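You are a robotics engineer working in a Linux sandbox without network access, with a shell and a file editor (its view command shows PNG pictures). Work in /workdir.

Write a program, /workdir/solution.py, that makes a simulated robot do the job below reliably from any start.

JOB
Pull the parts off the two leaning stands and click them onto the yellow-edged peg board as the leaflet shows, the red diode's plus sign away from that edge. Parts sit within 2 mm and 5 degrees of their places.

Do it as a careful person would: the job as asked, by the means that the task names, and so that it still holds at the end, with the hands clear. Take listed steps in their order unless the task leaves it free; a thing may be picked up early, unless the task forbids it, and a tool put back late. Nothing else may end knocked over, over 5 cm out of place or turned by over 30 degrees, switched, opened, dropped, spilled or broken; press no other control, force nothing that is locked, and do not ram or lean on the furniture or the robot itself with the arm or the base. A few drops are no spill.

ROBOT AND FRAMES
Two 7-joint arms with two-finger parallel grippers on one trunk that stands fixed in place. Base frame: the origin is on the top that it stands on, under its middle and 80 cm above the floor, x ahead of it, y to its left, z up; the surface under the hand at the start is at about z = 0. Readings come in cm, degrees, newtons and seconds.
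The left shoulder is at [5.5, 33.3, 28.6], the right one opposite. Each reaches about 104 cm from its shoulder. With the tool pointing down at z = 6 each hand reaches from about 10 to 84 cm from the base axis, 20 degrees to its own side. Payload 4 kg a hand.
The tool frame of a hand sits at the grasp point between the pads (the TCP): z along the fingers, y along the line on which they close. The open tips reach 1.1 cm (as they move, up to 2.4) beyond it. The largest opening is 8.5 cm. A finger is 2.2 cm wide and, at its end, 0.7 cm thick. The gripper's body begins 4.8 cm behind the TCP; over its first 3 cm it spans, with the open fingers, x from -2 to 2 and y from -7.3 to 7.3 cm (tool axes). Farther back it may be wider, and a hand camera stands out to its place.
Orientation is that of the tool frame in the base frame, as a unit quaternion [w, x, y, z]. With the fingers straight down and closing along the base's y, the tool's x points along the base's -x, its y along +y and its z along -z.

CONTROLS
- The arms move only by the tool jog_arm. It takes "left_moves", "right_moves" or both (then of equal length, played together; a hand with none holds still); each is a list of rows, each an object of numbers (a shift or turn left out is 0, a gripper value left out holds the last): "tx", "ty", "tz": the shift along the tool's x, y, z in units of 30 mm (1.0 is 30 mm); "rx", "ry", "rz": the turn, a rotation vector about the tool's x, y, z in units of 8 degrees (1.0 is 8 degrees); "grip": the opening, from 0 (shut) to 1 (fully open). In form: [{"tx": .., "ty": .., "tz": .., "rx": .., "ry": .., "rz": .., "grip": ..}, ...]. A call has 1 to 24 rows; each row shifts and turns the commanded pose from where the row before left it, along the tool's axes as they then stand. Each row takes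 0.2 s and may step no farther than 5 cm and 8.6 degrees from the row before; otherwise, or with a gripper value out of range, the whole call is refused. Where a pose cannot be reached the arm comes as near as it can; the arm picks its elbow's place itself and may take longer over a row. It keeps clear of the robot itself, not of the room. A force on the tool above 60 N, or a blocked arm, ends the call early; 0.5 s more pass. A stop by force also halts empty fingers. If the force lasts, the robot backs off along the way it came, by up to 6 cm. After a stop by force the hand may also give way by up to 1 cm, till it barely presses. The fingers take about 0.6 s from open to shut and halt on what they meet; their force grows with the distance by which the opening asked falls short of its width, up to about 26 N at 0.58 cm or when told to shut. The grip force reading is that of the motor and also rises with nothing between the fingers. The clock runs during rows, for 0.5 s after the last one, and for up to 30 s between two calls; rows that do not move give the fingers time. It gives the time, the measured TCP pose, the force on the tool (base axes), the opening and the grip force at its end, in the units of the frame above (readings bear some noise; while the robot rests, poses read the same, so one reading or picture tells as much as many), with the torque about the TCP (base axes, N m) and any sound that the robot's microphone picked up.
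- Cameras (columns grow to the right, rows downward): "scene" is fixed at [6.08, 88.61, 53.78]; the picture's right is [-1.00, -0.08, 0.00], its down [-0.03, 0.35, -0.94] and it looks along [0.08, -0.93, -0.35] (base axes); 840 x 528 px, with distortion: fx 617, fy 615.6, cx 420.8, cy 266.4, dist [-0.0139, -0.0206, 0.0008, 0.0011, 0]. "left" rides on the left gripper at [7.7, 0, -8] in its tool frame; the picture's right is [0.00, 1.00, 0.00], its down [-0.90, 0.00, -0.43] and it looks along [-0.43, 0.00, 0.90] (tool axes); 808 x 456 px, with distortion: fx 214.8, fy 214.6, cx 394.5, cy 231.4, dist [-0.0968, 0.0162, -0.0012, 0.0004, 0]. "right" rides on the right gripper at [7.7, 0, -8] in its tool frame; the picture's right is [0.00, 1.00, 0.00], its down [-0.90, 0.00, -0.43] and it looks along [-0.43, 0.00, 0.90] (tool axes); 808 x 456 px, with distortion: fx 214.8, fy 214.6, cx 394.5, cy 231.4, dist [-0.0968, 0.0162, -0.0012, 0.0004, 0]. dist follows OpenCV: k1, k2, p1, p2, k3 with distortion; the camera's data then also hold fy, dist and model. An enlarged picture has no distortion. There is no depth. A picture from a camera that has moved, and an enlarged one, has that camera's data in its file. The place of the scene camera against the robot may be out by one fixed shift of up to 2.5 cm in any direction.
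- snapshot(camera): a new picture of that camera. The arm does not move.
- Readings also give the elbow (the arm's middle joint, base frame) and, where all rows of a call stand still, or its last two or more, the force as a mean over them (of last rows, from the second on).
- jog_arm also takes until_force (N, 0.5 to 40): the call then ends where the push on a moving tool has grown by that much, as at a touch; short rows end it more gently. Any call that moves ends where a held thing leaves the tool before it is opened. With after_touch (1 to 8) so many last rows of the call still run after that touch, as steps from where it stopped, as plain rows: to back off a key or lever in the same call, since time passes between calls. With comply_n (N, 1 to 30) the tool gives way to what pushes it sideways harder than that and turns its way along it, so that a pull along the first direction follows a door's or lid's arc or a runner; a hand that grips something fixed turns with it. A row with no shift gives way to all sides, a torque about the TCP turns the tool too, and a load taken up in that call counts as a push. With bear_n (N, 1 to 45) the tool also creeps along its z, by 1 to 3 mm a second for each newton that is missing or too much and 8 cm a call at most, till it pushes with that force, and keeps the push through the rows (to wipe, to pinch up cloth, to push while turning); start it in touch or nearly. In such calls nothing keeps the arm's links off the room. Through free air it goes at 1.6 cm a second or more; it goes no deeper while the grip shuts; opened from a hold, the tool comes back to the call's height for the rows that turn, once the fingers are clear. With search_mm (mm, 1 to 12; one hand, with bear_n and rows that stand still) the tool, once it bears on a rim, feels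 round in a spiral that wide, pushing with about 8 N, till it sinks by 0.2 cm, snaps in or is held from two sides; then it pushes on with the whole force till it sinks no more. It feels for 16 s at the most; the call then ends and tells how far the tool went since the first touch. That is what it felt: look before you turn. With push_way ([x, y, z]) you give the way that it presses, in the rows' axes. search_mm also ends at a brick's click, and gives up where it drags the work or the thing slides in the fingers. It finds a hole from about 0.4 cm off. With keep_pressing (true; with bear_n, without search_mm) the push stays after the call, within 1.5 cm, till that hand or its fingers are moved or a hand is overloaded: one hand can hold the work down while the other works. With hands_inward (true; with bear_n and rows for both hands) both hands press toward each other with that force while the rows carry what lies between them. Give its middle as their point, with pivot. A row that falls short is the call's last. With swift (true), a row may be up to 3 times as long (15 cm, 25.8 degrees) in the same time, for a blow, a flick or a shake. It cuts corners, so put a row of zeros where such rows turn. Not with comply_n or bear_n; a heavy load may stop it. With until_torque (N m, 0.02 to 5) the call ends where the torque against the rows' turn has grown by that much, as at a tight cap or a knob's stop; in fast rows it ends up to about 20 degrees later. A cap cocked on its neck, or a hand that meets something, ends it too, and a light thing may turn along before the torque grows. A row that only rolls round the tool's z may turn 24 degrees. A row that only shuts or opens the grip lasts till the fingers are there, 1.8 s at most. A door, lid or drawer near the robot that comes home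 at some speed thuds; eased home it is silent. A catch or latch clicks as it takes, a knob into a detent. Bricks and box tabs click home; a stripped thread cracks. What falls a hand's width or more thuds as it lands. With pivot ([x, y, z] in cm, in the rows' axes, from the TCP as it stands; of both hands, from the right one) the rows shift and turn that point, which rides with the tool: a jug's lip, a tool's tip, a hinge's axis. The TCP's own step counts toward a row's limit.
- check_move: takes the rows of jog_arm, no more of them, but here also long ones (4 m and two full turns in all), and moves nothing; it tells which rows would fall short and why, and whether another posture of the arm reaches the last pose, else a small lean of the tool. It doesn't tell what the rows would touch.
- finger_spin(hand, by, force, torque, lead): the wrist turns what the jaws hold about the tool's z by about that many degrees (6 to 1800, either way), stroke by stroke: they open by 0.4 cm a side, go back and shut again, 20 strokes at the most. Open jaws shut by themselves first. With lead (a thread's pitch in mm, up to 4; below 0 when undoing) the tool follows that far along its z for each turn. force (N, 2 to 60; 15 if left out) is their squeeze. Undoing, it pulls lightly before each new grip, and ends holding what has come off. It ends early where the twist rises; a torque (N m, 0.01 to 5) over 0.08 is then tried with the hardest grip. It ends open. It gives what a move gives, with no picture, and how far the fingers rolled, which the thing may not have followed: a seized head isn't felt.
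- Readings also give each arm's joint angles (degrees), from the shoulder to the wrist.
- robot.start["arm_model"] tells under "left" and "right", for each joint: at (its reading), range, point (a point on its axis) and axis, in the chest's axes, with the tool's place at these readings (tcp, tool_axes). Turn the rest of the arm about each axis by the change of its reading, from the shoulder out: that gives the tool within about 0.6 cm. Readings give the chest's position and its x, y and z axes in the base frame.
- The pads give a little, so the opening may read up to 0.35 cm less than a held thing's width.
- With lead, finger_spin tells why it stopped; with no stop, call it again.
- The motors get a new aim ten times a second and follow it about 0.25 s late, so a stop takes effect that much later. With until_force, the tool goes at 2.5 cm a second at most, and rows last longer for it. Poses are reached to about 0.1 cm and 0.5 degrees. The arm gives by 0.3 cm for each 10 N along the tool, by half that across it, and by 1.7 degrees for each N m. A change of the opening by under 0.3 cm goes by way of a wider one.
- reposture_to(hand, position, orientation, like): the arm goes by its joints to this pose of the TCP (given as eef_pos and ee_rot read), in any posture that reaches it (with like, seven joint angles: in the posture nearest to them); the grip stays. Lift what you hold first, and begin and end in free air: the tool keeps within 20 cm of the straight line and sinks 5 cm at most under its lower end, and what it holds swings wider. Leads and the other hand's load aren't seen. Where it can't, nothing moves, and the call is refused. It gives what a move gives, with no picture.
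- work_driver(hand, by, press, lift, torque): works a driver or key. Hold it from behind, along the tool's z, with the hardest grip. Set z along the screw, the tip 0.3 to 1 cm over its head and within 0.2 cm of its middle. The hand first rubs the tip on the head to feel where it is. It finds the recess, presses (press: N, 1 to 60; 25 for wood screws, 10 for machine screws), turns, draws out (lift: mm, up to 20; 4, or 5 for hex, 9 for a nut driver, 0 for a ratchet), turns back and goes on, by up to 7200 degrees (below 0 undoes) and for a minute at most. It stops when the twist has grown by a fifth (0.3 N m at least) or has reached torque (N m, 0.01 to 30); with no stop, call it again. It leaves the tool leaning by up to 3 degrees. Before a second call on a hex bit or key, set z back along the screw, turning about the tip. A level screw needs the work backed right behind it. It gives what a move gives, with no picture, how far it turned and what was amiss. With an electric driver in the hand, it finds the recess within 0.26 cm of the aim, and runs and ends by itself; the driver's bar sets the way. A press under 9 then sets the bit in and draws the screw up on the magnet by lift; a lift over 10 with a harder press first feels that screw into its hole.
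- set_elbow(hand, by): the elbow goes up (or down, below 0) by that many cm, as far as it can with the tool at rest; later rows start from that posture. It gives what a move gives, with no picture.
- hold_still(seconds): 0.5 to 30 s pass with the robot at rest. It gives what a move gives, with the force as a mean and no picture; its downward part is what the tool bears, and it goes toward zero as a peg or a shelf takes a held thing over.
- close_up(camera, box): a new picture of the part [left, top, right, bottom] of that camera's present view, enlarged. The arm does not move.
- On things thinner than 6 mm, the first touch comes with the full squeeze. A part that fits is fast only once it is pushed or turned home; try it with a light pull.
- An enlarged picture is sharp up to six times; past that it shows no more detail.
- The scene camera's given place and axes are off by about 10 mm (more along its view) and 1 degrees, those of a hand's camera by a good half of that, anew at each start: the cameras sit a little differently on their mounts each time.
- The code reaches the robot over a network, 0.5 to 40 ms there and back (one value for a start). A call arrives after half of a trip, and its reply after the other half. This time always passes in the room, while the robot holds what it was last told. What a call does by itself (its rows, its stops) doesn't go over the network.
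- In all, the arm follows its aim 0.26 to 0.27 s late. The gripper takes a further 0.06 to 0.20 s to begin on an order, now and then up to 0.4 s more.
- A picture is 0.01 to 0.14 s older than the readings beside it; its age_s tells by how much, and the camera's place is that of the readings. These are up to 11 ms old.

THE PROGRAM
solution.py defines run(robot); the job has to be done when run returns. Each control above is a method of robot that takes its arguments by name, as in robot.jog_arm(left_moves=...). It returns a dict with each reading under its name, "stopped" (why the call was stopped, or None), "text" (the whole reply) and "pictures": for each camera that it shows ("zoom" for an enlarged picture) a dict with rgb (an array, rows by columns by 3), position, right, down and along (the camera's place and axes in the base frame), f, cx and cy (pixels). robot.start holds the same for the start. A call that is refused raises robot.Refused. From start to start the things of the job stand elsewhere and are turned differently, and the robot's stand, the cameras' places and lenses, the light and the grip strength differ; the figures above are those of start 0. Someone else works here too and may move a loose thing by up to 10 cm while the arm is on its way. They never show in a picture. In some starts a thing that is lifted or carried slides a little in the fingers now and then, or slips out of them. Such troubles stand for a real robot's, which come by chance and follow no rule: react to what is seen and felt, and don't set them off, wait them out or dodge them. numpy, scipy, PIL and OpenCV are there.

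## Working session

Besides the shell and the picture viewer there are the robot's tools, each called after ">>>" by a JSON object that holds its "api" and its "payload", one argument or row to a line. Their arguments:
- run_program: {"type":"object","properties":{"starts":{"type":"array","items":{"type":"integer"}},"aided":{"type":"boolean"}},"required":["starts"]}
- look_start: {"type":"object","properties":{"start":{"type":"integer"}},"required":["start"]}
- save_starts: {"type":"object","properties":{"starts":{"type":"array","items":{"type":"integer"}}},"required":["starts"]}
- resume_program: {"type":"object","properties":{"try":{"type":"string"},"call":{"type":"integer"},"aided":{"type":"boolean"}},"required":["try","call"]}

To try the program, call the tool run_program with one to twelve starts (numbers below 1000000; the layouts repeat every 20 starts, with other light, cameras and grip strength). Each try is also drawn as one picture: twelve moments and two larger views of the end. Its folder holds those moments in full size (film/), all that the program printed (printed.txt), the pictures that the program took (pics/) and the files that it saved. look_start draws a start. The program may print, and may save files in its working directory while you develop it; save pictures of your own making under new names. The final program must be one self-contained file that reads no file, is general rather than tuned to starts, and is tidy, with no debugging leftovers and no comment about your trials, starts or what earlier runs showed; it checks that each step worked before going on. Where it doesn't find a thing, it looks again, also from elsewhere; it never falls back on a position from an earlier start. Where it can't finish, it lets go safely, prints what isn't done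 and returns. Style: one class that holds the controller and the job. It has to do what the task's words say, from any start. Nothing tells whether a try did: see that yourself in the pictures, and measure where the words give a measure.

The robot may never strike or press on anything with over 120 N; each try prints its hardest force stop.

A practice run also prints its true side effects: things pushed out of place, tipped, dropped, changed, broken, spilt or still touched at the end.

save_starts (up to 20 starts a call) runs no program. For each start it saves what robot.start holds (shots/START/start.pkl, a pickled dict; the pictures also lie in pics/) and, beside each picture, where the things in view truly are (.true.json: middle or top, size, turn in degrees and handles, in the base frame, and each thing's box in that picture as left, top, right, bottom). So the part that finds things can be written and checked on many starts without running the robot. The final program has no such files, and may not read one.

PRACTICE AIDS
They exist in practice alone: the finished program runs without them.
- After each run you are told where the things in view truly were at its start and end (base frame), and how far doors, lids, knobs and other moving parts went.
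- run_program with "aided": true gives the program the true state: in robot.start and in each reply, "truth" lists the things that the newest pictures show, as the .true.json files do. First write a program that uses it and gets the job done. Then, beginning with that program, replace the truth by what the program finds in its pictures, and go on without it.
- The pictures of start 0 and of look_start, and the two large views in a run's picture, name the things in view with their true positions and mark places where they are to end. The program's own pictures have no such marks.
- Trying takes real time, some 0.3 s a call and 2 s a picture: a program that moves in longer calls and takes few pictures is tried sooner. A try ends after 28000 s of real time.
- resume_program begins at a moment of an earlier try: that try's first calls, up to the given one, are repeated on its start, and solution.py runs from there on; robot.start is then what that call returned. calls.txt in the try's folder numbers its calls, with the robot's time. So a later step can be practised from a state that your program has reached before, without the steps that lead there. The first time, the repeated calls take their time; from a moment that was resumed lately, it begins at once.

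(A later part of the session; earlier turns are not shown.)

```bash
cd /workdir; cat src/b_arm.py; sed -n 1,330p src/c_class.py
```

```text
# ---------------------------------------------------------------- the hand and what it may hit

def tip_reach(opening):
    """How far the fingertips stand beyond the TCP."""
    return np.sqrt(5.7 ** 2 - (opening / 2 - 0.58) ** 2) - 3.26


def hand_shape(opening):
    """Balls (x, y, z, radius) that outline the hand; those at the fingers' ends are bare points."""
    side, tip, knuckle = opening / 2, tip_reach(opening), 5.4 + 0.12 * opening
    quarter = [(1.1, side + y, tip - z, 0) for z in (0, 0.5, 1, 1.6, 2.3) for y in (0, min(0.7 + 0.8 * z, 1.4))]
    quarter += [(0.4, side + 0.7, tip, 0), (0.5, side + 0.7, tip - 3.4, 0.9), (0.6, side + 2.3, tip - 4.8, 1.2),
                (0.9, (knuckle + side + 2.3) / 2, -4.6, 1.3), (1.1, knuckle, -6.7, 1.25), (1, knuckle - 1.3, -8.2, 1.4)]
    body = [(0, 0, z, 4.3) for z in range(-27, -11, 3)] + [(0, 0, -31, 4.9), (-3.3, 0, -9.5, 2.6), (5, 0, -11.5, 1.6)]
    body += [(x, y * sign, z, 2.6) for x, y, z in ((7.9, 1.2, -9.4), (6, 2.8, -15)) for sign in (-1, 1)]
    return np.concatenate([np.array(quarter) * (x, y, 1, 1) for x in (-1, 1) for y in (-1, 1)] + [body])


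def part_shape(kind, pose):
    """Bare points that outline a part at a pose."""
    length, width = kind.half - 0.1
    points = [*grid(np.linspace(-length, length, 9), (-width, width)).reshape(-1, 3), *product(*zip(*kind.bump))]
    return np.c_[transform(pose, points), np.zeros(len(points))]


def block(pose, low, high, radius=0):
    """A box between two corners, swollen by a radius."""
    return np.linalg.inv(pose @ shift(*np.add(low, high) / 2)), np.subtract(high, low) / 2, radius


def rod(a, b, radius):
    pose, way = shift(*a), np.subtract(b, a)
    pose[:3, :3] = Rotation.align_vectors([way], [UP])[0].as_matrix()
    return block(pose, (0, 0, 0), UP * np.linalg.norm(way), radius)


def gaps(poses, shape, solids):
    """For each pose, the least distance from a shape to the solids."""
    inverses, halves, radii = (np.array(column, np.float32) for column in zip(*solids))
    least = [[]]
    for first in range(0, len(poses), 40):
        points = transform(poses[first:first + 40], shape[:, :3]).astype(np.float32)
        over = [np.abs(points @ inverses[:, i, :3].T + inverses[:, i, 3]) - halves[:, i] for i in range(3)]
        outside = np.sqrt(sum(np.maximum(part, 0) ** 2 for part in over))
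        distance = np.where(outside > 0, outside, np.maximum.reduce(over)) - radii
        least.append((distance.min(2) - shape[:, 3]).min(1))
    return np.concatenate(least)


def joint_angles(shoulder, poses, swivel=0.0):
    """A Gen3 arm's joint angles in degrees for tool poses, with the elbow swivelled from its highest place."""
    wrist = poses[:, :3, 3] - WRIST_TO_TCP * poses[:, :3, 2] - shoulder
    along, span = unit(wrist), np.linalg.norm(wrist, axis=1, keepdims=True)
    high = unit(UP - along * along[:, 2:])
    foot = np.minimum((UPPER_ARM ** 2 - FOREARM ** 2 + span ** 2) / (2 * span), UPPER_ARM - 1e-3)
    out = np.cos(swivel) * high + np.sin(swivel) * np.cross(along, high)
    elbow = foot * along + np.sqrt(UPPER_ARM ** 2 - foot ** 2) * out
    links = [np.broadcast_to(UP, wrist.shape), unit(elbow), unit(wrist - elbow), poses[:, :3, 2]]
    bends = [unit(np.cross(a, b)) for a, b in zip(links, links[1:])]
    bends[0] *= np.sign((bends[0] * bends[1]).sum(1, keepdims=True))
    hinges = [np.array([0, 1, 0]), *bends, -poses[:, :3, 1]]
    mirror = np.sign(shoulder[1]) * np.array([-1, 1, 1, 1])

    def angle(a, b, axis):
        return np.degrees(np.arctan2((np.cross(a, b) * axis).sum(1), (a * b).sum(1)))

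    angles = np.zeros((len(poses), 7))
    angles[:, ::2] = np.transpose([angle(*triple) for triple in zip(hinges, hinges[1:], links)]) * mirror
    angles[:, 1::2] = np.transpose([angle(*triple) for triple in zip(links, links[1:], bends)])
    return angles


def in_reach(shoulder, poses):
    wrist = poses[:, :3, 3] - WRIST_TO_TCP * poses[:, :3, 2] - shoulder
    span = np.linalg.norm(wrist, axis=1)
    bend = np.min([joint_angles(shoulder, poses, swivel)[:, 5] for swivel in SWIVELS], 0)
    return (span > 25.3) & (span < 72.5) & (np.hypot(*wrist.T[:2]) > 14) & (bend < 114)


def strain(shoulder, poses):
    """How awkward poses are: near the stops of the wrist and the elbow, or leaning far."""
    angles = joint_angles(shoulder, poses)
    return (angles[:, 6] / 150) ** 4 + ((angles[:, 3] - 88) / 58) ** 4 + 4 * (1 + poses[:, 2, 2]) ** 2


def swing(shoulder, start, goal, roll):
    """Poses on the straight way to a goal; the wrist's last joint, now at roll, turns evenly within its stops."""
    share = np.linspace(0, 1, 400)[:, None]
    lean = Rotation.align_vectors([goal[:3, 2]], [start[:3, 2]])[0].as_rotvec()
    poses = nudge(share * np.r_[0, 0, 0, lean]) @ start
    poses[:, :3, 3] = start[:3, 3] + share * (goal - start)[:3, 3]
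    rolls = np.unwrap([roll, *joint_angles(shoulder, poses)[:, 6]], period=360)[1:, None]
    last = joint_angles(shoulder, goal[None])[0, 6] + np.array([-360, 0, 360])
    last = min(last[np.abs(last) < 184], key=lambda angle: abs(angle - rolls[0]))
    twist = np.radians(rolls[0] + share * (last - rolls[0]) - rolls) * np.sign(shoulder[1])
    poses = poses @ nudge(twist * np.r_[0, 0, 0, UP])
    steps = np.linalg.norm(offset(poses[:-1], poses[1:]).reshape(-1, 2, 3), axis=2)
    rows = np.cumsum((steps / (3, np.radians(6.6))).max(1))
    poses = poses[1 + np.searchsorted(rows, np.linspace(0, rows[-1], int(rows[-1]) + 2)[1:]).clip(max=len(rows) - 1)]
    return np.concatenate([line(a, b, 4) for a, b in zip([start, *poses], poses)])


def make_grasp(kind, heading, hold, tilt):
    """A way to hold a part: the tool's pose on it, the width between the fingers, and a cost."""
    lengthwise = heading % 180 > 0
    width = 2 * kind.half[0 if lengthwise else 1]
    slope = np.tan(np.radians(abs(tilt))) + 1e-6
    corner = min(1.1, (1 / slope - slope) / 6)  # so that the patch of contact is centred
    side = np.copysign(1, tilt)
    pose = (shift(hold, 0, TIP_GAP) @ turn("z", heading) @ shift(side * corner, 0, 0) @ turn("y", tilt) @ DOWN
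            @ shift(side * 1.1, 0, -tip_reach(width)))
    return Record(pose=pose, width=width, opening=width + 0.8, lengthwise=lengthwise, hold=hold, tilt=tilt,
                  key=(heading, hold, tilt), cost=max(0.5 * tilt, -1.2 * tilt) + 15 * lengthwise + 25 * (hold != 0))


def grasps(kind):
    ways = [*product((0, 180), kind.holds, TILTS), *product((90, 270), (0,), TILTS)]
    return [grasp for grasp in (make_grasp(kind, *way) for way in ways) if grasp.width < FULL_OPENING - 0.7]


LOW_THINGS = block(np.eye(4), (-200, -200, 0), (200, 200, 3.5))  # the board and its parts, wherever they are
TRAVEL_GAP = 1.5
ASIDE = np.array(sorted(product((0, 3, -3, 7, -7, 12, -12), repeat=2), key=np.linalg.norm))
AHEAD = (30, 15, 0)  # where the search for the board begins
MEETING = (38, 0, 40)  # where a part passes from hand to hand
PULL, HOVER = 1.0, 1.9  # how far a part is drawn off its pegs; how high it waits over its seat
REGRIP_COST = 45
SQUEEZE = 0.3
PRESS_FORCE = 12
ATTEMPTS = 30
LOOSE = (0.6, 0.6, 0.15, 0.5, 1.5, 8)  # the leeway of a part that is not on pegs


def pose_of(part):
    return part.plate.pose @ part.place


class CircuitBuilder:
    """Works with one hand at a time while the other is parked.

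    A plate is a record of a pose and its holes; a part is a record of its name, the face that is up
    (kind), the plate that it lies on and its pose on that plate (place).  The grip of a held part is
    its pose in the tool.
    """

    def __init__(self, robot):
        self.robot, self.state = robot, robot.start
        self.hand = HANDS[1]
        self.aims = {hand: self.tool(hand) for hand in HANDS}
        self.openings = dict.fromkeys(HANDS, FULL_OPENING)
        self.shoulders = {hand: np.add(robot.start["chest position"], robot.start["arm_model"][hand]["point"][0] * (1 - UP))
                          for hand in HANDS}
        self.cameras = {hand: np.linalg.inv(self.tool(hand)) @ camera_pose(robot.start["pictures"][hand])
                        for hand in HANDS}
        self.mounts = {hand: np.eye(4) for hand in HANDS}
        self.parked = set()
        self.table = Record(pose=np.eye(4), holes=None)
        self.board = Record(pose=None, holes=BOARD_HOLES)
        self.stands, self.leaflet, self.parts = [], None, []
        self.held = self.grasp = self.grip = None
        self.hands = list(HANDS)
        self.snapped, self.failures = False, Counter()  # in the present step

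    # ------------------------------------------------------------ moving

    def tool(self, hand=None):
        hand = hand or self.hand
        pose = shift(*self.state[hand + "_eef_pos"])
        pose[:3, :3] = Rotation.from_quat(np.roll(self.state[hand + "_ee_rot"], -1)).as_matrix()
        return pose

    def holding(self):
        return -0.9 < self.state[self.hand + "_opening"] - self.grasp.width < 0.4

    def heed(self, reply):
        """Takes in the readings and sounds of a move."""
        self.state = reply
        self.snapped |= "snap" in reply["text"]
        if self.held is not None and not self.holding():
            part, self.held = self.held, None
            self.aims[self.hand] = self.tool()
            part.plate, part.place, part.lost = self.table, self.tool() @ self.grip, True
            raise RuntimeError(f"the {part.name} has slipped out of the fingers")

    def send(self, rows, **options):
        self.heed(self.robot.jog_arm(**{self.hand + "_moves": rows}, **options))
        return self.state["stopped"]

    def jog(self, poses, trust=0.25, **options):
        """Goes through the poses, and tells if it got there unstopped.

        The rows are steps from the robot's own aim, which cannot be read; the belief about it
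        leans toward each reading by the given trust.
        """
        rows = rows_through(self.aims[self.hand], poses)
        for first in range(0, len(rows), 24):
            if self.send(rows[first:first + 24], **options):
                self.aims[self.hand] = self.tool()
                return False
        self.aims[self.hand] = poses[-1] @ nudge(trust * offset(poses[-1], self.tool()))
        return True

    def creep(self, goal, step=0.4, force=10, trust=0.25):
        """Goes straight and slowly to a pose, and tells if it got there without a touch."""
        return self.jog(line(self.aims[self.hand], goal, step), trust, until_force=force)

    def settle(self, goal):
        """Creeps to a pose and works off what friction leaves of the way."""
        for _ in range(4):
            if not self.creep(goal, trust=0.5) or np.linalg.norm(offset(goal, self.tool())[:3]) < 0.07:
                break

    def set_opening(self, opening):
        if opening != self.openings[self.hand]:
            self.openings[self.hand] = opening
            self.send([{"grip": min(opening / FULL_OPENING, 1)}, {}])

    def solids(self, but):
        """All that a hand has to keep clear of, but for one part."""
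        found = [block(np.eye(4), (-200, -200, -50), (200, 200, 0)),
                 rod((0, 0, 0), (0, 0, 4), 4), rod((-8, 0, 8.5), (4, 0, 8.5), 2.8), rod((-1, 0, 8), (-14, 0, 80), 2)]
        found += [rod(shoulder * (1, 1, 0), shoulder + 14 * UP, 4.9) for shoulder in self.shoulders.values()]
        if self.board.pose is not None:
            found.append(block(self.board.pose, (-10.3, -11, -2), (10.3, 10.4, SEAT)))
        if len(self.stands) < 2:
            found.append(block(np.eye(4), (-200, -200, 0), (200, 200, 17)))
        if self.leaflet is None:
            found.append(block(np.eye(4), (52, -200, 0), (200, 200, 25)))
        else:
            found.append(block(self.leaflet, (-40, 0, -20), (40, 30.5, 0.5)))
        for stand in self.stands:
            found.append(block(stand.pose, (-7, -11.5, -8), (7, 11.3, SEAT)))
            ground = shift(*stand.pose[:2, 3], 0) @ turn("z", -90)
            outside = np.sign(offset(ground, self.board.pose)[0]) * -37
            found.append(block(ground, (outside - 27, -60, 0), (outside + 27, 60, 7)))
        for part in self.parts:
            if part is not but and not part.lost:
                kind, pose = part.kind, pose_of(part)
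                found += [block(pose, (*-kind.half, 0), (*kind.half, THICK)), block(pose, *kind.bump)]
        return found

    def shape(self):
        """The outline of the working hand and what it holds."""
        if self.held is None:
            return hand_shape(self.openings[self.hand])
        return np.r_[hand_shape(self.grasp.width), part_shape(self.held.kind, self.grip)]

    def room(self, hand, poses, shape, solids):
        """For each pose, the gap around the hand; -inf where it is out of reach."""
        room, reached = np.full(len(poses), -np.inf), in_reach(self.shoulders[hand], poses)
        room[reached] = gaps(poses[reached], shape, solids)
        return room

    def exits(self, hand, pose, shape, solids):
        """Poses in the open that a straight shift from a pose leads to: the nearest few at each height."""
        least = min(0, gaps(pose[None], shape, solids)[0]) - 0.05
        found = []
        for height in (0, 2, 4, 7, 10, 14, 19, 25):
            ends = nudge(np.c_[ASIDE, np.full(len(ASIDE), height), np.zeros((len(ASIDE), 3))]) @ pose
            ends = ends[self.room(hand, ends, shape, solids + [LOW_THINGS]) > TRAVEL_GAP]
            found += islice((end for end in ends[:12]
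                             if self.room(hand, line(pose, end, 0.7), shape, solids).min() > least), 3)
        return found

    def routes(self, start, goal):
        """Free ways between poses, the shortest first: a slow leg out, a swing in the open, a slow leg in."""
        shape, solids = self.shape(), self.solids(self.held)
        roll = self.state[self.hand + "_joint angles"][6]
        step = offset(start, goal)
        if np.linalg.norm(step[:3]) < 9 and np.linalg.norm(step[3:]) < 0.25:
            least = min(0, *gaps(np.array([start, goal]), shape, solids)) - 0.05
            if self.room(self.hand, line(start, goal, 0.7), shape, solids).min() > least:
                yield [line(start, goal, 0.5)]
        pairs = product(self.exits(self.hand, start, shape, solids), self.exits(self.hand, goal, shape, solids))
        for a, b in sorted(pairs, key=lambda pair: np.linalg.norm(np.diff(np.array([start, *pair, goal])[:, :3, 3], axis=0), axis=1) @ (1.5, 1, 1.5)):
            middle = swing(self.shoulders[self.hand], a, b, roll)
            if self.room(self.hand, middle, shape, solids + [LOW_THINGS]).min() > TRAVEL_GAP:
                yield [line(start, a, 0.8), middle, line(b, goal, 0.8)]

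    def confirmed(self, legs):
        """Whether the robot itself finds all of a route in reach."""
        poses = np.concatenate([leg[::-1][::len(leg) // 7 + 1][::-1] for leg in legs])
        rows = rows_through(self.aims[self.hand], poses)
        return "fall short" not in self.robot.check_move(**{self.hand + "_moves": rows})["text"]

    def follow(self, goal):
        """Takes the best route to a pose, and tells if there was one."""
        for legs in islice(self.routes(self.aims[self.hand], goal), 0, 16, 3):
            if self.confirmed(legs):
                for index, leg in enumerate(legs):
                    if np.abs(offset(self.aims[self.hand], leg[-1])).max() < 0.01:
                        continue
                    if not (self.jog(leg) if index == 1 else self.jog(leg, until_force=12)):
                        raise RuntimeError(f"the {self.hand} hand was stopped on its way: {self.state['stopped']}")
                    if index == 1:
                        self.heed(self.robot.set_elbow(hand=self.hand, by=30))
                return True
        return False

    def hub(self, toward):
        """A high, upright pose on the way from the shoulder to a point, with the wrist unwound."""
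        shoulder = self.shoulders[self.hand]
        bearing = np.degrees(np.arctan2(toward[1] - shoulder[1], toward[0] - shoulder[0]))
        return shift(*shoulder[:2], 32) @ turn("z", bearing) @ shift(41, 0, 0) @ turn("z", 180) @ DOWN

    def reposture(self, goal):
        """Goes by the joints from one high pose to another, and ends with the elbow up."""
        like = joint_angles(self.shoulders[self.hand], goal[None])[0]
        rotation = np.roll(Rotation.from_matrix(goal[:3, :3]).as_quat(), 1)
        self.heed(self.robot.reposture_to(hand=self.hand, position=goal[:3, 3].tolist(),
                                          orientation=rotation.tolist(), like=like.tolist()))
        self.aims[self.hand] = goal

    def rise(self):
        """Brings the hand to a height where it may move by its joints, and tells if it is there."""
        pose = self.aims[self.hand]
        return pose[2, 3] > 27 or self.follow(self.hub(pose[:, 3]))

    def travel(self, goal):
        """Goes to a pose, if need be by way of a hub, and tells if it got there."""
        if self.follow(goal):
            return True
        if self.rise():
            self.reposture(self.hub(goal[:, 3]))
        return self.follow(goal)

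    def approach(self, goal, back):
        """Goes to the open pose next to a goal that lies most nearly so far back along the tool."""
        shape, solids, ideal = self.shape(), self.solids(self.held), goal @ shift(0, 0, -back)
        room = self.room(self.hand, line(goal, ideal, 0.7), shape, solids)
        ends = [ideal] if room.min() > 0 and room[-1] > TRAVEL_GAP else self.exits(self.hand, goal, shape, solids)
        if not ends or not self.travel(min(ends, key=lambda end: np.linalg.norm(end - ideal))):
            raise RuntimeError(f"the {self.hand} hand finds no way to {goal[:3, 3].round(1)}")

    def close_in(self, goal):
        if not self.follow(goal):
            raise RuntimeError(f"the {self.hand} hand cannot reach {goal[:3, 3].round(1)}")

    def park(self):
        if self.hand not in self.parked:
            if not self.rise():
                raise RuntimeError(f"the {self.hand} hand finds no way up")
            self.reposture(self.hub(self.shoulders[self.hand] * (2, 1.3, 1)))
            self.parked.add(self.hand)

    def use(self, hand, toward):
        """Parks the other hand and turns this one toward a point."""
        if hand != self.hand or hand in self.parked:
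            self.park()
            self.hand = hand
            self.parked.discard(hand)
            self.reposture(self.hub(toward))

    # ------------------------------------------------------------ looking

    def snapshot(self):
        return make_view(self.robot.snapshot(camera=self.hand)["pictures"][self.hand], self.mounts[self.hand])

    def zoom(self, pose, half):
        """An enlarged view of a patch of a plane."""
        lens = make_view(self.robot.start["pictures"][self.hand], np.eye(4))
        lens.pose = self.tool() @ self.cameras[self.hand] @ self.mounts[self.hand]
        pixels = project(lens, transform(pose, grid((-half[0], half[0]), (-half[1], half[1])).reshape(-1, 3)))
        size = np.array(lens.rgb.shape[1::-1])
        box = np.r_[np.clip(pixels.min(0), 0, size - 60), np.clip(pixels.max(0), 60, size)]
        picture = self.robot.close_up(camera=self.hand, box=box.astype(int).tolist())["pictures"]["zoom"]
        return make_view(picture, self.mounts[self.hand])

    def viewpoints(self, target):
        """Open poses from which the camera faces a plane, and how poor and far each is."""
        lean, bearing, roll, away = np.array(list(product((0, 15, 30, 45), range(0, 360, 45), range(0, 360, 30),
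                                                          (30, 38, 48)))).T
        turns = Rotation.from_euler("ZYZ", np.c_[bearing, lean, roll - bearing], degrees=True).as_rotvec()
        back = -self.cameras[self.hand][:3, 3] - away[:, None] * UP
        poses = target @ nudge(np.c_[0 * back, turns]) @ DOWN @ nudge(np.c_[back, 0 * turns])
        way = offset(self.aims[self.hand], poses)
        costs = ((lean / 22) ** 2 + (away - 30) / 8 + np.linalg.norm(way[:, :3], axis=1) / 40
                 + np.linalg.norm(way[:, 3:], axis=1) / 3 + strain(self.shoulders[self.hand], poses))
        free = self.room(self.hand, poses, self.shape(), self.solids(self.held) + [LOW_THINGS]) > TRAVEL_GAP + 1
        return poses[free], costs[free]

    def looks(self, target, count):
        """Goes to one viewpoint of a plane after another, each with the camera elsewhere."""
        poses, costs = self.viewpoints(target)
        ways = unit((poses @ self.cameras[self.hand] - target)[:, :3, 3])
        for _ in range(min(count, len(poses))):
            best = costs.argmin()
            costs += 4 * np.exp(-6 * ((ways - ways[best]) ** 2).sum(1)) + kinship(poses[best], poses)
            if self.travel(poses[best]):
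                yield poses[best]

    def find_board(self):
        """Looks for the board by its yellow edge, first from where the hand is."""
        around = self.board.pose if self.board.pose is not None else shift(*AHEAD)
        for _ in chain([None], self.looks(around, 4)):
            for guess in board_guesses(self.snapshot()):
                view = self.zoom(guess, (12, 12))
                fit = find_plate(view, guess, BOARD_HOLES)
                if fit and has_yellow_edge(view, fit.pose):
                    self.board.pose = fit.pose
                    return True
        return False

    def calibrate(self):
        """Finds how the hand's camera is mounted from views of the board; returns wide views taken meanwhile."""
        poses, costs = self.viewpoints(self.board.pose)
        axes, seen, wide = poses[:, :3, :3], [], []
        for _ in range(min(12, len(poses))):
            sets = np.array([axes] + [np.broadcast_to(turned, axes.shape) for turned, _, _ in seen])
            spread = sets - sets.mean(0)
            gain = np.linalg.slogdet(np.einsum("snij,snik->njk", spread, spread) + 0.05 * np.eye(3))[1]
            best = (gain - 0.3 * costs).argmax()
            costs += 20 * kinship(poses[best], poses) ** 8
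            if not self.travel(poses[best]):
                continue
            view = self.zoom(self.board.pose, (12, 12))
            fit = find_plate(view, self.board.pose, BOARD_HOLES)
            if fit and has_yellow_edge(view, fit.pose):
                seen.append((axes[best], view.stated, fit.marks))
                wide.append(self.snapshot())
                self.mounts[self.hand], self.board.pose, miss = fit_mount(seen, fit.pose)
                if miss > 0.06:  # the board has been moved between the views
                    seen, self.board.pose = [], fit.pose
                if len(seen) == 4:
                    return [Record(**{**vars(view), "pose": view.stated @ self.mounts[self.hand]}) for view in wide]
            elif self.find_board():
                seen = []
        return None

    def find_stand(self, side):
        """Looks for a stand to one side of the board; returns its plate and a view of it."""
        near = shift(self.board.pose[0, 3] - 4, self.board.pose[1, 3] + 22 * side, STAND_HEIGHT)
        for _ in self.looks(near @ turn("z", -90) @ turn("x", STAND_TILT), 4):
            for guess in stand_guesses(self.snapshot(), near[:, 3], self.leaflet):
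                if all(np.linalg.norm(offset(guess, stand.pose)[:3]) > 12 for stand in self.stands):
                    stand = Record(pose=guess, holes=STAND_HOLES, views=[])
                    if self.view_stand(stand):
                        return stand
        raise RuntimeError("a stand is not to be seen")

    def view_stand(self, stand):
        view = self.zoom(stand.pose, (8, 12))
        fit = find_plate(view, stand.pose, STAND_HOLES)
        if fit:
            stand.pose = fit.pose
            stand.views.append((view, fit.pose))
        return fit is not None

    def take_stock(self):
        """Lists the parts that the views of the stands show, and tells if all are there."""
        self.parts = []
        pegs = nudge(np.c_[lattice(9, 15).reshape(-1, 3) / 2 + SEAT * UP, np.zeros((135, 3))])
        for name, kind in KINDS.items():
            wanted, seen = sum(step[0] == name for step in CIRCUIT), []
            for stand, heading in product(self.stands, range(0, 360, 90)):
                for view, pose in stand.views:
                    places = pegs @ turn("z", heading)
                    seen += [(score, stand, np.linalg.inv(pose) @ read_heading([view], kind, pose @ place))
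                             for score, place in zip(likeness(view, kind, pose @ places, 0.2), places) if score > 0.9]
            for _, stand, place in sorted(seen, key=lambda entry: -entry[0]):
                if wanted and self.unoccupied(kind, stand.pose @ place):
                    self.parts.append(Record(name=name, kind=kind, plate=stand, place=place, fast=False, lost=False))
                    wanted -= 1
        return len(self.parts) == len(CIRCUIT)
```

```bash
cd /workdir; sed -n 331,731p src/c_class.py; cat src/x_dev.py
```

```text
    def unoccupied(self, kind, pose):
        """Whether a part at a pose would be clear of the listed parts."""
        others = [block(pose_of(part), (*-part.kind.half, -0.3), (*part.kind.half, 0.4)) for part in self.parts]
        return not others or gaps(pose[None], part_shape(kind, np.eye(4)), others)[0] > 0

    def survey(self):
        """Finds the board, the leaflet, the stands and the parts on them."""
        self.use("left", AHEAD)
        views = self.find_board() and self.calibrate()
        if not views:
            raise RuntimeError("the board is not to be seen")
        self.leaflet = find_leaflet(views, self.board.pose)
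        for side in (1, -1):
            self.stands.append(self.find_stand(side))
        looks = [self.looks(stand.pose, 3) for stand in self.stands]
        for index in (1, 0) * 3:
            if self.take_stock():
                break
            if next(looks[index], None) is not None:
                self.view_stand(self.stands[index])
        self.use("right", self.board.pose[:, 3])
        if not self.calibrate():
            self.hands.remove("right")

    def refit(self, view, plate):
        """Refines a plate's pose from a view, and tells if it still lies where it was."""
        expected = level(plate.pose) if plate is self.board else plate.pose
        fit = fit_plate(view, expected, plate.holes, 0.6, (0.3, 0.3, 0.15, 0.4, 0.4, 1.5))
        if not fit or fit.count < 5:
            return False
        move = offset(plate.pose, recentre(view, fit.pose, plate.holes))
        if np.linalg.norm(move[:3]) > 0.6 or np.linalg.norm(move[3:]) > 0.04:
            return False
        plate.pose = fit.pose
        return True

    def check_part(self, part):
        """Refines the pose of a part that lies before the hand, and tells if it is there."""
        view = self.zoom(pose_of(part), (7.5, 6))
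        leeway = LOOSE
        if part.plate.holes and self.refit(view, part.plate):
            leeway = (0.15, 0.15, 0.03, 0.3, 0.3, 2)
        expected = pose_of(part)
        pose, score = spot_part(view, part.kind, expected, leeway)
        self.note("check", part.name, dv(expected, pose), round(score, 2))
        if score > 0.45:
            part.place = np.linalg.inv(part.plate.pose) @ pose
        return score > 0.45

    def check_grip(self, view):
        """Measures how the held part sits in the hand."""
        tool = view.stated @ np.linalg.inv(self.cameras[self.hand])
        leeway = (0.1, 0.5, 0.12, 4, 1.5, 3) if self.grasp.lengthwise else (0.5, 0.1, 0.12, 1.5, 3, 2)
        expected = tool @ np.linalg.inv(self.grasp.pose)
        pose, score = spot_part(view, self.held.kind, expected, leeway)
        self.note("grip", dv(expected, pose), round(score, 2))
        if score > 0.3:
            self.grip = np.linalg.inv(tool) @ pose
        return score > 0.3

    def has_room(self, kind, pose):
        """Whether a part at a pose would lie outside all that is known to be solid."""
        spine = pose @ nudge([(x, 0, THICK / 2, 0, 0, 0) for x in np.linspace(-1, 1, 9) * (kind.half[0] - 0.5)])
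        return (gaps(spine, np.zeros((1, 4)), self.solids(None)) < -0.05).sum() < 3

    def guesses(self, views, kind, middle):
        """The likeliest few poses of a stray part near a point."""
        known = [(part.kind, pose_of(part)) for part in self.parts
                 if not part.lost and kind.tone in (part.kind.tone, "light")]
        views = [without(view, known) for view in views]
        planes = [shift(*middle[:2], z) for z in (0, 1.5)]
        planes += [stand.pose @ shift(0, 0, 0.3) for stand in self.stands
                   if np.linalg.norm(stand.pose[:2, 3] - middle[:2]) < 25]
        poses = [pose for view, plane in product(views, planes) for pose in sweep(view, kind, plane, 16)]
        poses.sort(key=lambda pose: -sum(likeness(view, kind, pose[None], reach)[0]
                                         for view, reach in product(views, (0.2, 0.4))))
        found = []
        for pose in poses:
            if len(found) < 3 and all(np.linalg.norm((pose - other)[:3, 3]) > 1.5 for other in found):
                found += [pose] * int(self.has_room(kind, pose))
        return found

    def best_fit(self, views, guesses):
        """Of guesses (kind and pose) at a stray part, the score, kind and pose of that which the views bear out."""
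        fits = [(kind, *home_in(views, kind, pose)) for kind, pose in guesses]
        fits = [(score, kind, pose) for kind, pose, score in fits if self.has_room(kind, pose)]
        return max(fits, key=lambda fit: fit[0], default=(0, None, None))

    def ground(self, pose):
        """The plane on which a stray part lies, brought to its place."""
        under = [stand.pose for stand in self.stands if (np.abs(offset(stand.pose, pose)[:3]) < (7, 12, 2)).all()]
        plane = np.array(under[0] if under else np.eye(4))
        plane[:3, 3] = pose[:3, 3]
        return plane

    def search(self, part, step):
        """Looks for a lost part, first where it was lost, and notes how it lies."""
        places = [shift(*pose_of(part)[:2, 3], 2), self.board.pose, *(stand.pose for stand in self.stands),
                  *(shift(x, 0, 0) @ self.board.pose for x in (-18, 14))]
        faces = FACES[part.name]
        for hand, place in product(sorted(self.hands, key=lambda hand: hand != self.hand), places):
            self.use(hand, place[:, 3])
            views = [self.zoom(place, (15, 15)) for _ in self.looks(place, 3)]
            if len(views) < 2:
                continue
            guesses = [(kind, pose) for kind in faces for pose in self.guesses(views, kind, place[:3, 3])]
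            score, kind, pose = self.best_fit(views, guesses + [(faces[0], self.board.pose @ seats(step)[0])])
            self.note("SEARCH", part.name, place, score, kind and kind.roll, pose)
            if score < 0.55:
                continue
            views = [self.zoom(pose, (7.5, 7.5)) for _ in self.looks(self.ground(pose), 3)]
            score, kind, pose = self.best_fit(views, [(kind, pose) for kind in faces if len(views) > 1])
            if score > 0.68:
                if kind.tone == faces[0].tone and kind.roll != 90:
                    kind, pose = read_face(views, part.name, pose)
                self.note("FOUND", score, kind.roll, pose, self.true(part.name, pose))
                # A part that lies rolled is gripped half upright, so that the lower finger clears the ground.
                lie = np.linalg.inv(self.ground(pose)) @ pose
                place = pose @ turn("x", -0.4 * np.degrees(np.arctan2(lie[2, 1], lie[2, 2])))
                part.kind, part.plate, part.place, part.lost = kind, self.table, place, False
                return
        raise LookupError(f"the {part.name} is nowhere to be seen")

    # ------------------------------------------------------------ planning

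    def grasp_costs(self, hand, grasp, poses, lift, solids):
        """For a part at each of many poses, what it costs to have it in a grasp there; inf if that cannot be."""
        shape, tools = hand_shape(grasp.opening), poses @ grasp.pose
        room = self.room(hand, tools, shape, solids)
        free = room > -SQUEEZE
        room[free] = np.minimum(room[free], self.room(hand, poses[free] @ shift(0, 0, lift) @ grasp.pose, shape, solids))
        costs = 6 * strain(self.shoulders[hand], tools) + 400 * np.clip(-room, 0, 1)
        return np.where(room > -SQUEEZE, costs, np.inf)

    def seat_costs(self, step, hand, grasp, solids):
        return self.grasp_costs(hand, grasp, self.board.pose @ seats(step), HOVER, solids) + 30 * (grasp.tilt < -20)

    def sites(self, step, solids):
        """Free poses on the table before and behind the board, and the cost from each to the step's seat."""
        x, y = self.board.pose[:2, 3]
        poses = nudge([(along, y + aside, 0, 0, 0, heading) for along, aside, heading in product(
            np.arange(10, x + 30, 2.5), np.arange(-12, 13, 3), np.radians(range(0, 360, 30)))])
        poses = poses[gaps(poses, part_shape(KINDS[step[0]], np.eye(4)), solids[1:]) > 1.5]
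        ways = sorted(((grasp.cost + self.seat_costs(step, hand, grasp, solids).min(), hand, grasp)
                       for hand in self.hands for grasp in grasps(KINDS[step[0]])), key=lambda way: way[0])
        onward = [cost + self.grasp_costs(hand, grasp, poses, 4, solids) for cost, hand, grasp in ways[:6]]
        return poses, np.min(onward, 0) + 0.3 * np.linalg.norm(poses[:, :2, 3] - (x, y), axis=1)

    def picks(self, name, solids):
        """The ways to have a part of a kind in hand, each with its cost, the cheapest first."""
        if self.held is not None:
            return [(0, self.held, self.hand, self.grasp)]
        loose = [part for part in self.parts if part.name == name and not part.fast]
        loose = [part for part in loose if part.plate.holes != STAND_HOLES][:1] or loose
        if not loose:
            raise LookupError(f"no {name} has been seen on the stands")
        poses = np.array([pose_of(part) for part in loose])
        found = [(cost + grasp.cost + 4 * (hand != self.hand) + self.penalty(hand, grasp), part, hand, grasp)
                 for hand, grasp in product(self.hands, grasps(loose[0].kind))
                 for cost, part in zip(self.grasp_costs(hand, grasp, poses, PULL, solids), loose) if cost < np.inf]
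        return sorted(found, key=lambda pick: pick[0])

    def penalty(self, hand, grasp):
        return 40 * self.failures[hand, grasp.key] ** 2

    def passable(self, part, hand, grasp, end):
        """Whether a hand with a part gets out into the open from where it picks it and from where it leaves it."""
        shape = np.r_[hand_shape(grasp.width), part_shape(part.kind, np.linalg.inv(grasp.pose))]
        poses = [end @ shift(0, 0, HOVER)] + [pose_of(part) @ shift(0, 0, PULL)] * (self.held is None)
        return all(self.exits(hand, pose @ grasp.pose, shape, self.solids(part)) for pose in poses)

    def plan(self, step):
        """The cheapest way to a step's seat: a part, a hand, a grasp, and a site to regrip at or None."""
        solids, plans = self.solids(self.held), []
        picks = self.picks(step[0], solids)
        for cost, part, hand, grasp in picks:
            if part.kind.roll:
                if self.held is not None or self.passable(part, hand, grasp, pose_of(part)):
                    self.note("plan flip", round(cost), hand, grasp.key)
                    return part, hand, grasp, None
                continue
            costs = cost + self.seat_costs(step, hand, grasp, solids)
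            costs += self.penalty(hand, grasp) * (self.held is not None)
            plans.append((costs.min(), part, hand, grasp, self.board.pose @ seats(step)[costs.argmin()], False))
        for regrip in (False, True) if plans else ():
            if regrip:
                sites, onward = self.sites(step, solids)
                for cost, part, hand, grasp in picks[:10] if len(sites) else []:
                    costs = cost + REGRIP_COST + onward + self.grasp_costs(hand, grasp, sites, 4, solids)
                    plans += [(costs[i], part, hand, grasp, sites[i], True) for i in costs.argsort()[:3]]
            for cost, part, hand, grasp, end, aside in sorted(plans, key=lambda plan: plan[0]):
                if cost < (np.inf if regrip else picks[0][0] + REGRIP_COST) and self.passable(part, hand, grasp, end):
                    self.note("plan", step, round(cost), hand, grasp.key, pose_of(part), end if aside else "")
                    return part, hand, grasp, end if aside else None
        raise RuntimeError(f"no {step[0]} can be brought to its seat")

    # ------------------------------------------------------------ handling

    def grab(self, part, grasp):
        """Shuts the fingers on a part."""
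        def over(height):
            return pose_of(part) @ shift(0, 0, height) @ grasp.pose

        self.set_opening(grasp.opening)
        self.approach(over(PULL), 4.5)
        if not self.check_part(part):
            part.lost = True
            raise RuntimeError(f"the {part.name} is not where it was")
        self.close_in(over(PULL))
        self.settle(over(PULL))
        self.creep(over(0), 0.2, 6)
        self.note("at", dv(over(0), self.tool()))
        self.grasp = grasp
        self.set_opening(0)
        self.note("closed", self.state[self.hand + "_opening"], round(grasp.width, 2), self.state[self.hand + "_force"])
        if not self.holding():
            self.set_opening(grasp.opening)
            self.creep(over(PULL))
            part.lost = part.plate is self.table
            raise RuntimeError(f"the fingers missed the {part.name}")
        self.held, self.grip = part, np.linalg.inv(grasp.pose)

    def pick(self, part, hand, grasp):
        self.use(hand, pose_of(part)[:, 3])
        self.grab(part, grasp)
        if not self.creep(pose_of(part) @ shift(0, 0, PULL) @ grasp.pose, 0.25, 20):
            raise RuntimeError(f"the {part.name} does not come off")

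    def hand_over(self):
        """Passes the held part to the other hand, which so gets it by another face."""
        def easiest(hand, ways, tool):
            return min(ways, key=lambda way: strain(self.shoulders[hand], tool(way)[None]))

        part, giver, taker = self.held, self.hand, HANDS[self.hand == HANDS[0]]
        kind, given, grip = part.kind, self.grasp, self.grip
        lean = turn("x", np.sign(self.shoulders[taker][1]) * kind.roll / 2)
        meeting = easiest(giver, [shift(*MEETING) @ lean @ turn("z", heading) @ np.linalg.inv(grip)
                                  for heading in (0, 180)], lambda pose: pose)
        if not self.travel(meeting):
            raise RuntimeError(f"the {giver} hand finds no way to the {taker}")
        self.check_grip(self.zoom(self.tool() @ self.grip, (7.5, 4)))
        grip, lying = self.grip, self.tool() @ self.grip
        middle = lying @ shift(0, 0, THICK / 2 if kind.roll == 180 else 0.69)
        pose = max((middle @ turn("x", roll) @ shift(0, 0, -THICK / 2) for roll in (kind.roll, -kind.roll)),
                   key=lambda pose: pose[:3, 2] @ self.shoulders[taker])
        fingers = self.tool() @ np.linalg.inv(given.pose) @ shift(given.hold, 0, 0)
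        upright = KINDS[part.name]
        self.hand, self.held = taker, None
        try:
            self.parked.discard(taker)
            self.reposture(easiest(taker, [pose @ turn("z", heading) @ shift(0, 0, 10) @ DOWN for heading in (0, 180)],
                                   lambda pose: pose))
            view = self.zoom(pose, (7.5, 4))
            part.kind, part.place = read_face([view], part.name, spot_part(view, upright, pose, LOOSE)[0])
            part.plate, taken = self.table, offset(part.place, fingers)[0]
            hold = 0 if given.lengthwise else taken - np.copysign(HANDS_APART, taken)
            self.note("handover", part.kind.roll, dv(pose, part.place), taken, hold)
            self.grab(part, easiest(taker, [make_grasp(upright, heading, hold, 0) for heading in (0, 180)],
                                    lambda grasp: part.place @ grasp.pose))
        except (RuntimeError, self.robot.Refused):
            self.creep(self.aims[taker] @ shift(0, 0, -7), 1)
            self.park()
            self.hand, self.held, self.grasp, self.grip = giver, part, given, grip
            part.kind, part.lost = kind, False
            raise
        self.hand, self.held = giver, None
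        self.set_opening(given.opening + 0.7)
        self.creep(self.aims[giver] @ shift(0, 0, -9), 1)
        self.park()
        self.hand, self.held = taker, part

    def release(self, plate, place):
        """Lets go of the held part and draws back from it."""
        part, self.held = self.held, None
        part.plate, part.place = plate, place
        self.set_opening(self.grasp.opening - 0.1)
        self.creep(shift(0, 0, 1.6) @ self.aims[self.hand], force=15)

    def put_down(self, site):
        def over(height):
            return site @ shift(0, 0, height) @ np.linalg.inv(self.grip)

        self.approach(over(PULL), 3)
        self.check_grip(self.zoom(self.tool() @ self.grip, (5, 4)))
        self.close_in(over(PULL))
        self.creep(over(-0.3), 0.15, 4)
        self.note("down", dv(site, self.tool() @ self.grip))
        self.release(self.table, site)

    def bear(self, **options):
        """Presses straight down on what the hand touches."""
        self.send([{}, {}], bear_n=PRESS_FORCE, push_way=(-self.tool()[2, :3]).tolist(), **options)
        self.aims[self.hand] = self.tool()

    def insert(self, seat):
        """Pushes the held part down at a pose, feeling round it if need be, and tells if it went in."""
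        def over(height):
            return seat @ shift(0, 0, height) @ np.linalg.inv(self.grip)

        self.settle(over(0.7))
        self.creep(over(-0.6), 0.12, 7)
        self.note("pressed", dv(seat, self.tool() @ self.grip), self.state[self.hand + "_force"], self.snapped)
        if not self.snapped:
            self.bear(search_mm=5)
            self.note("searched", dv(seat, self.tool() @ self.grip), self.state[self.hand + "_force"], self.snapped)
        return self.snapped or offset(seat, self.tool() @ self.grip)[2] < 0.2

    def tap(self, part):
        """Presses a part that lies in its seat home with the shut fingers."""
        def over(height):
            return pose_of(part) @ shift(0, 0, height) @ self.grasp.pose

        top = part.kind.bump[1][2] + tip_reach(0) - tip_reach(self.grasp.width)
        self.close_in(over(top + 0.5))
        self.set_opening(0)
        self.creep(over(0), 0.2, 4)
        self.bear()
        self.note("tapped", dv(over(0), self.tool()), self.state[self.hand + "_force"])
        self.creep(over(top + 0.5), force=15)

    def press_on(self, step):
        """Clicks the held part onto its seat."""
        def hover():
            return self.board.pose @ seat @ shift(0, 0, HOVER) @ np.linalg.inv(self.grip)

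        part = self.held
        seat = seats(step)[self.seat_costs(step, self.hand, self.grasp, self.solids(part)).argmin()]
        self.approach(hover(), 4.5)
        if not self.refit(self.zoom(self.board.pose, (12, 12)), self.board):
            raise RuntimeError("the board is not where it was")
        self.close_in(hover())
        view = self.zoom(self.board.pose @ seat @ shift(0, 0, 1), (8, 8))
        before = self.board.pose
        self.note("refit", self.refit(view, self.board), dv(before, self.board.pose))
        self.check_grip(view)
        if not self.insert(self.board.pose @ seat):
            self.creep(hover(), force=20)
            raise RuntimeError(f"the {part.name} does not go into its seat")
        self.release(self.board, seat)
        if not self.snapped:
            self.tap(part)
        self.approach(self.aims[self.hand], 4)
        part.lost = not self.check_part(part)
        if part.lost or not self.snapped:
            raise RuntimeError(f"the {part.name} does not click on")

    # ------------------------------------------------------------ the job

    def recover(self, step):
        """Draws back into the open and looks where things are now."""
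        self.approach(self.aims[self.hand], 4)
        if not self.find_board():
            raise RuntimeError("the board is not to be seen")
        for part in self.parts:
            if part.lost:
                self.search(part, step)

    def is_done(self, step):
        """Whether a part has clicked and is seen in the step's seat; if so, it is noted as fast."""
        for part, seat in product(self.parts, seats(step)):
            if self.snapped and part.name == step[0] and part is not self.held and not part.lost:
                if np.linalg.norm(offset(self.board.pose @ seat, pose_of(part)) * (1, 1, 1, 2, 2, 4)) < 0.7:
                    part.plate, part.place, part.fast = self.board, seat, True
                    return True
        return False

    def advance(self, step):
        """Brings a part one move nearer to the step's seat."""
        part, hand, grasp, site = self.plan(step)
        self.failures[hand, grasp.key] += 1
        if self.held is None:
            self.pick(part, hand, grasp)
        if part.kind.roll:
            self.hand_over()
        elif site is None:
            self.press_on(step)
        else:
            self.put_down(site)
        self.failures[hand, grasp.key] -= 1

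    def do_step(self, step):
        self.snapped, self.failures, upset = False, Counter(), False
        for _ in range(ATTEMPTS):
            try:
                if upset:
                    self.recover(step)
                else:
                    self.advance(step)
                upset = False
            except (RuntimeError, self.robot.Refused) as trouble:
                self.note("TROUBLE", trouble)
                upset = True
            if self.is_done(step):
                return
        raise RuntimeError(f"the {step[0]} could not be put on")

    def build(self):
        self.survey()
        for step in CIRCUIT:
            self.do_step(step)
        self.park()


import pickle, time, traceback, sys, copy
np.set_printoptions(precision=2, suppress=True, linewidth=200)
def six(T):
    return np.r_[T[:3,3],Rotation.from_matrix(T[:3,:3]).as_euler('ZYX',degrees=True)].round(2)
def dv(a,b):
    v=offset(a,b);return np.r_[v[:3],np.degrees(v[3:])].round(2)
class Spy:
    def __init__(s,robot,log,start=None):
        s.r=robot;s.start=start or robot.start;s.Refused=robot.Refused;s.log=log;s.n=0;s.truth=None;s.low=99;s.t=0;s.spent={}
    def __getattr__(s,name):
        def call(**kw):
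            s.n+=1
            t=time.time();r=getattr(s.r,name)(**kw);s.spent[name]=round(s.spent.get(name,0)+time.time()-t,1)
            if 't' in r: s.t=r['t']
            if name=='snapshot': s.truth=r.get('truth')
            extra=[l for l in r['text'].split('\n') if not l.startswith(('left','right','chest','head','t:'))]
            if name=='check_move':
                if 'fall short' in r['text']: s.log('  CHECK',r['text'][:200].replace('\n',' '))
            elif name not in('snapshot','close_up'):
                if name=='reposture_to': s.log('  reposture',np.round(kw['like']).astype(int),np.round(r[kw['hand']+'_joint angles']).astype(int))
                s.low=min(s.low,r['left_elbow'][2],r['right_elbow'][2])
                extra=[(e[:e.index(' (')]+' touch' if 'by as much as was asked' in e else e[:250]) for e in extra if e and 'mean' not in e]
                if extra: s.log('  %s'%name,extra)
            return r
        return call
class Dev(CircuitBuilder):
    def __init__(s,robot,start=None):
        s.lines=open('log.txt','w');s.views=[];s.saved={}
        super().__init__(Spy(robot,s.note,start));s.t0=time.time();s.state=robot.start
    def note(s,*a):
        print('[%d %.0f %s]'%(s.robot.n,s.robot.t,s.hand[0]),*[six(x) if getattr(x,'shape',0)==(4,4) else x for x in a],file=s.lines,flush=True)
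    def keep(s,v):
        f=sys._getframe(2)
        s.views.append(dict({k:x for k,x in vars(v).items() if k not in('grey','tones')},tag=f.f_code.co_name,hand=s.hand,n=s.robot.n,board=s.board.pose,stands=[x.pose for x in s.stands],grip=s.grip,held=s.held and s.held.name,
            camera=s.cameras[s.hand],parts=[(p.name,p.plate.pose@p.place) for p in s.parts if p is not s.held and not p.lost],roll=s.held and s.held.kind.roll,opening=s.openings[s.hand],truth=s.robot.truth));return v
    def snapshot(s): return s.keep(super().snapshot())
    def zoom(s,*a): return s.keep(super().zoom(*a))
    def save(s):
        old=[getattr(x,'views',None) for x in s.stands]
        for x in s.stands: x.views=[]
        s.saved[s.robot.n]=pickle.dumps({k:v for k,v in vars(s).items() if k not in('robot','lines','views','saved','state','t0','L')})
        for x,o in zip(s.stands,old): x.views=o
    def send(s,*a,**k):
        return super().send(*a,**k)
    def follow(s,goal):
        ok=super().follow(goal)
        s.note('follow',sys._getframe(1).f_code.co_name,goal,ok and np.round(s.state[s.hand+'_joint angles']).astype(int),ok and dv(goal,s.tool())[:3]);return ok
    def true(s,name,pose):
        T=s.robot.snapshot(camera=s.hand).get('truth') or []
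        T=[t for t in T if t['name'].startswith(name)]
        if T:
            t=min(T,key=lambda t:np.linalg.norm(t['centre']-pose[:3,3]));return 'true',offset(pose,shift(*t['centre']))[:3],t['yaw'],t['tilt']
    def calibrate(s):
        r=super().calibrate();s.note('mount',dv(np.eye(4),s.mounts[s.hand]),s.board.pose);return r
def run(robot):
    if 'RESUME' in globals():
        L=pickle.load(open('/workdir/runs/%s/log.pkl'%RESUME[0],'rb'))
        d=Dev(robot,L['start'] if 'start' in L else pickle.load(open('/workdir/shots/%s/start.pkl'%RESUME[0].split('start')[1],'rb')))
        if 'saved' in L: vars(d).update(pickle.loads(L['saved'][RESUME[1]]))
        d.L=L;d.robot.n=RESUME[1]
    else: d=Dev(robot)
    try: MAIN(d)
    except BaseException:
        d.note(traceback.format_exc());print(traceback.format_exc()[-400:])
    d.note('end: real %.0f s, lowest elbow %.0f'%(time.time()-d.t0,d.robot.low),d.robot.spent,'cpu',round(time.process_time()))
    pickle.dump(dict(views=d.views,mounts=d.mounts,board=d.board.pose,stands=[x.pose for x in d.stands],leaflet=d.leaflet,saved=d.saved,start=dict(d.robot.start)),open('log.pkl','wb'))
```

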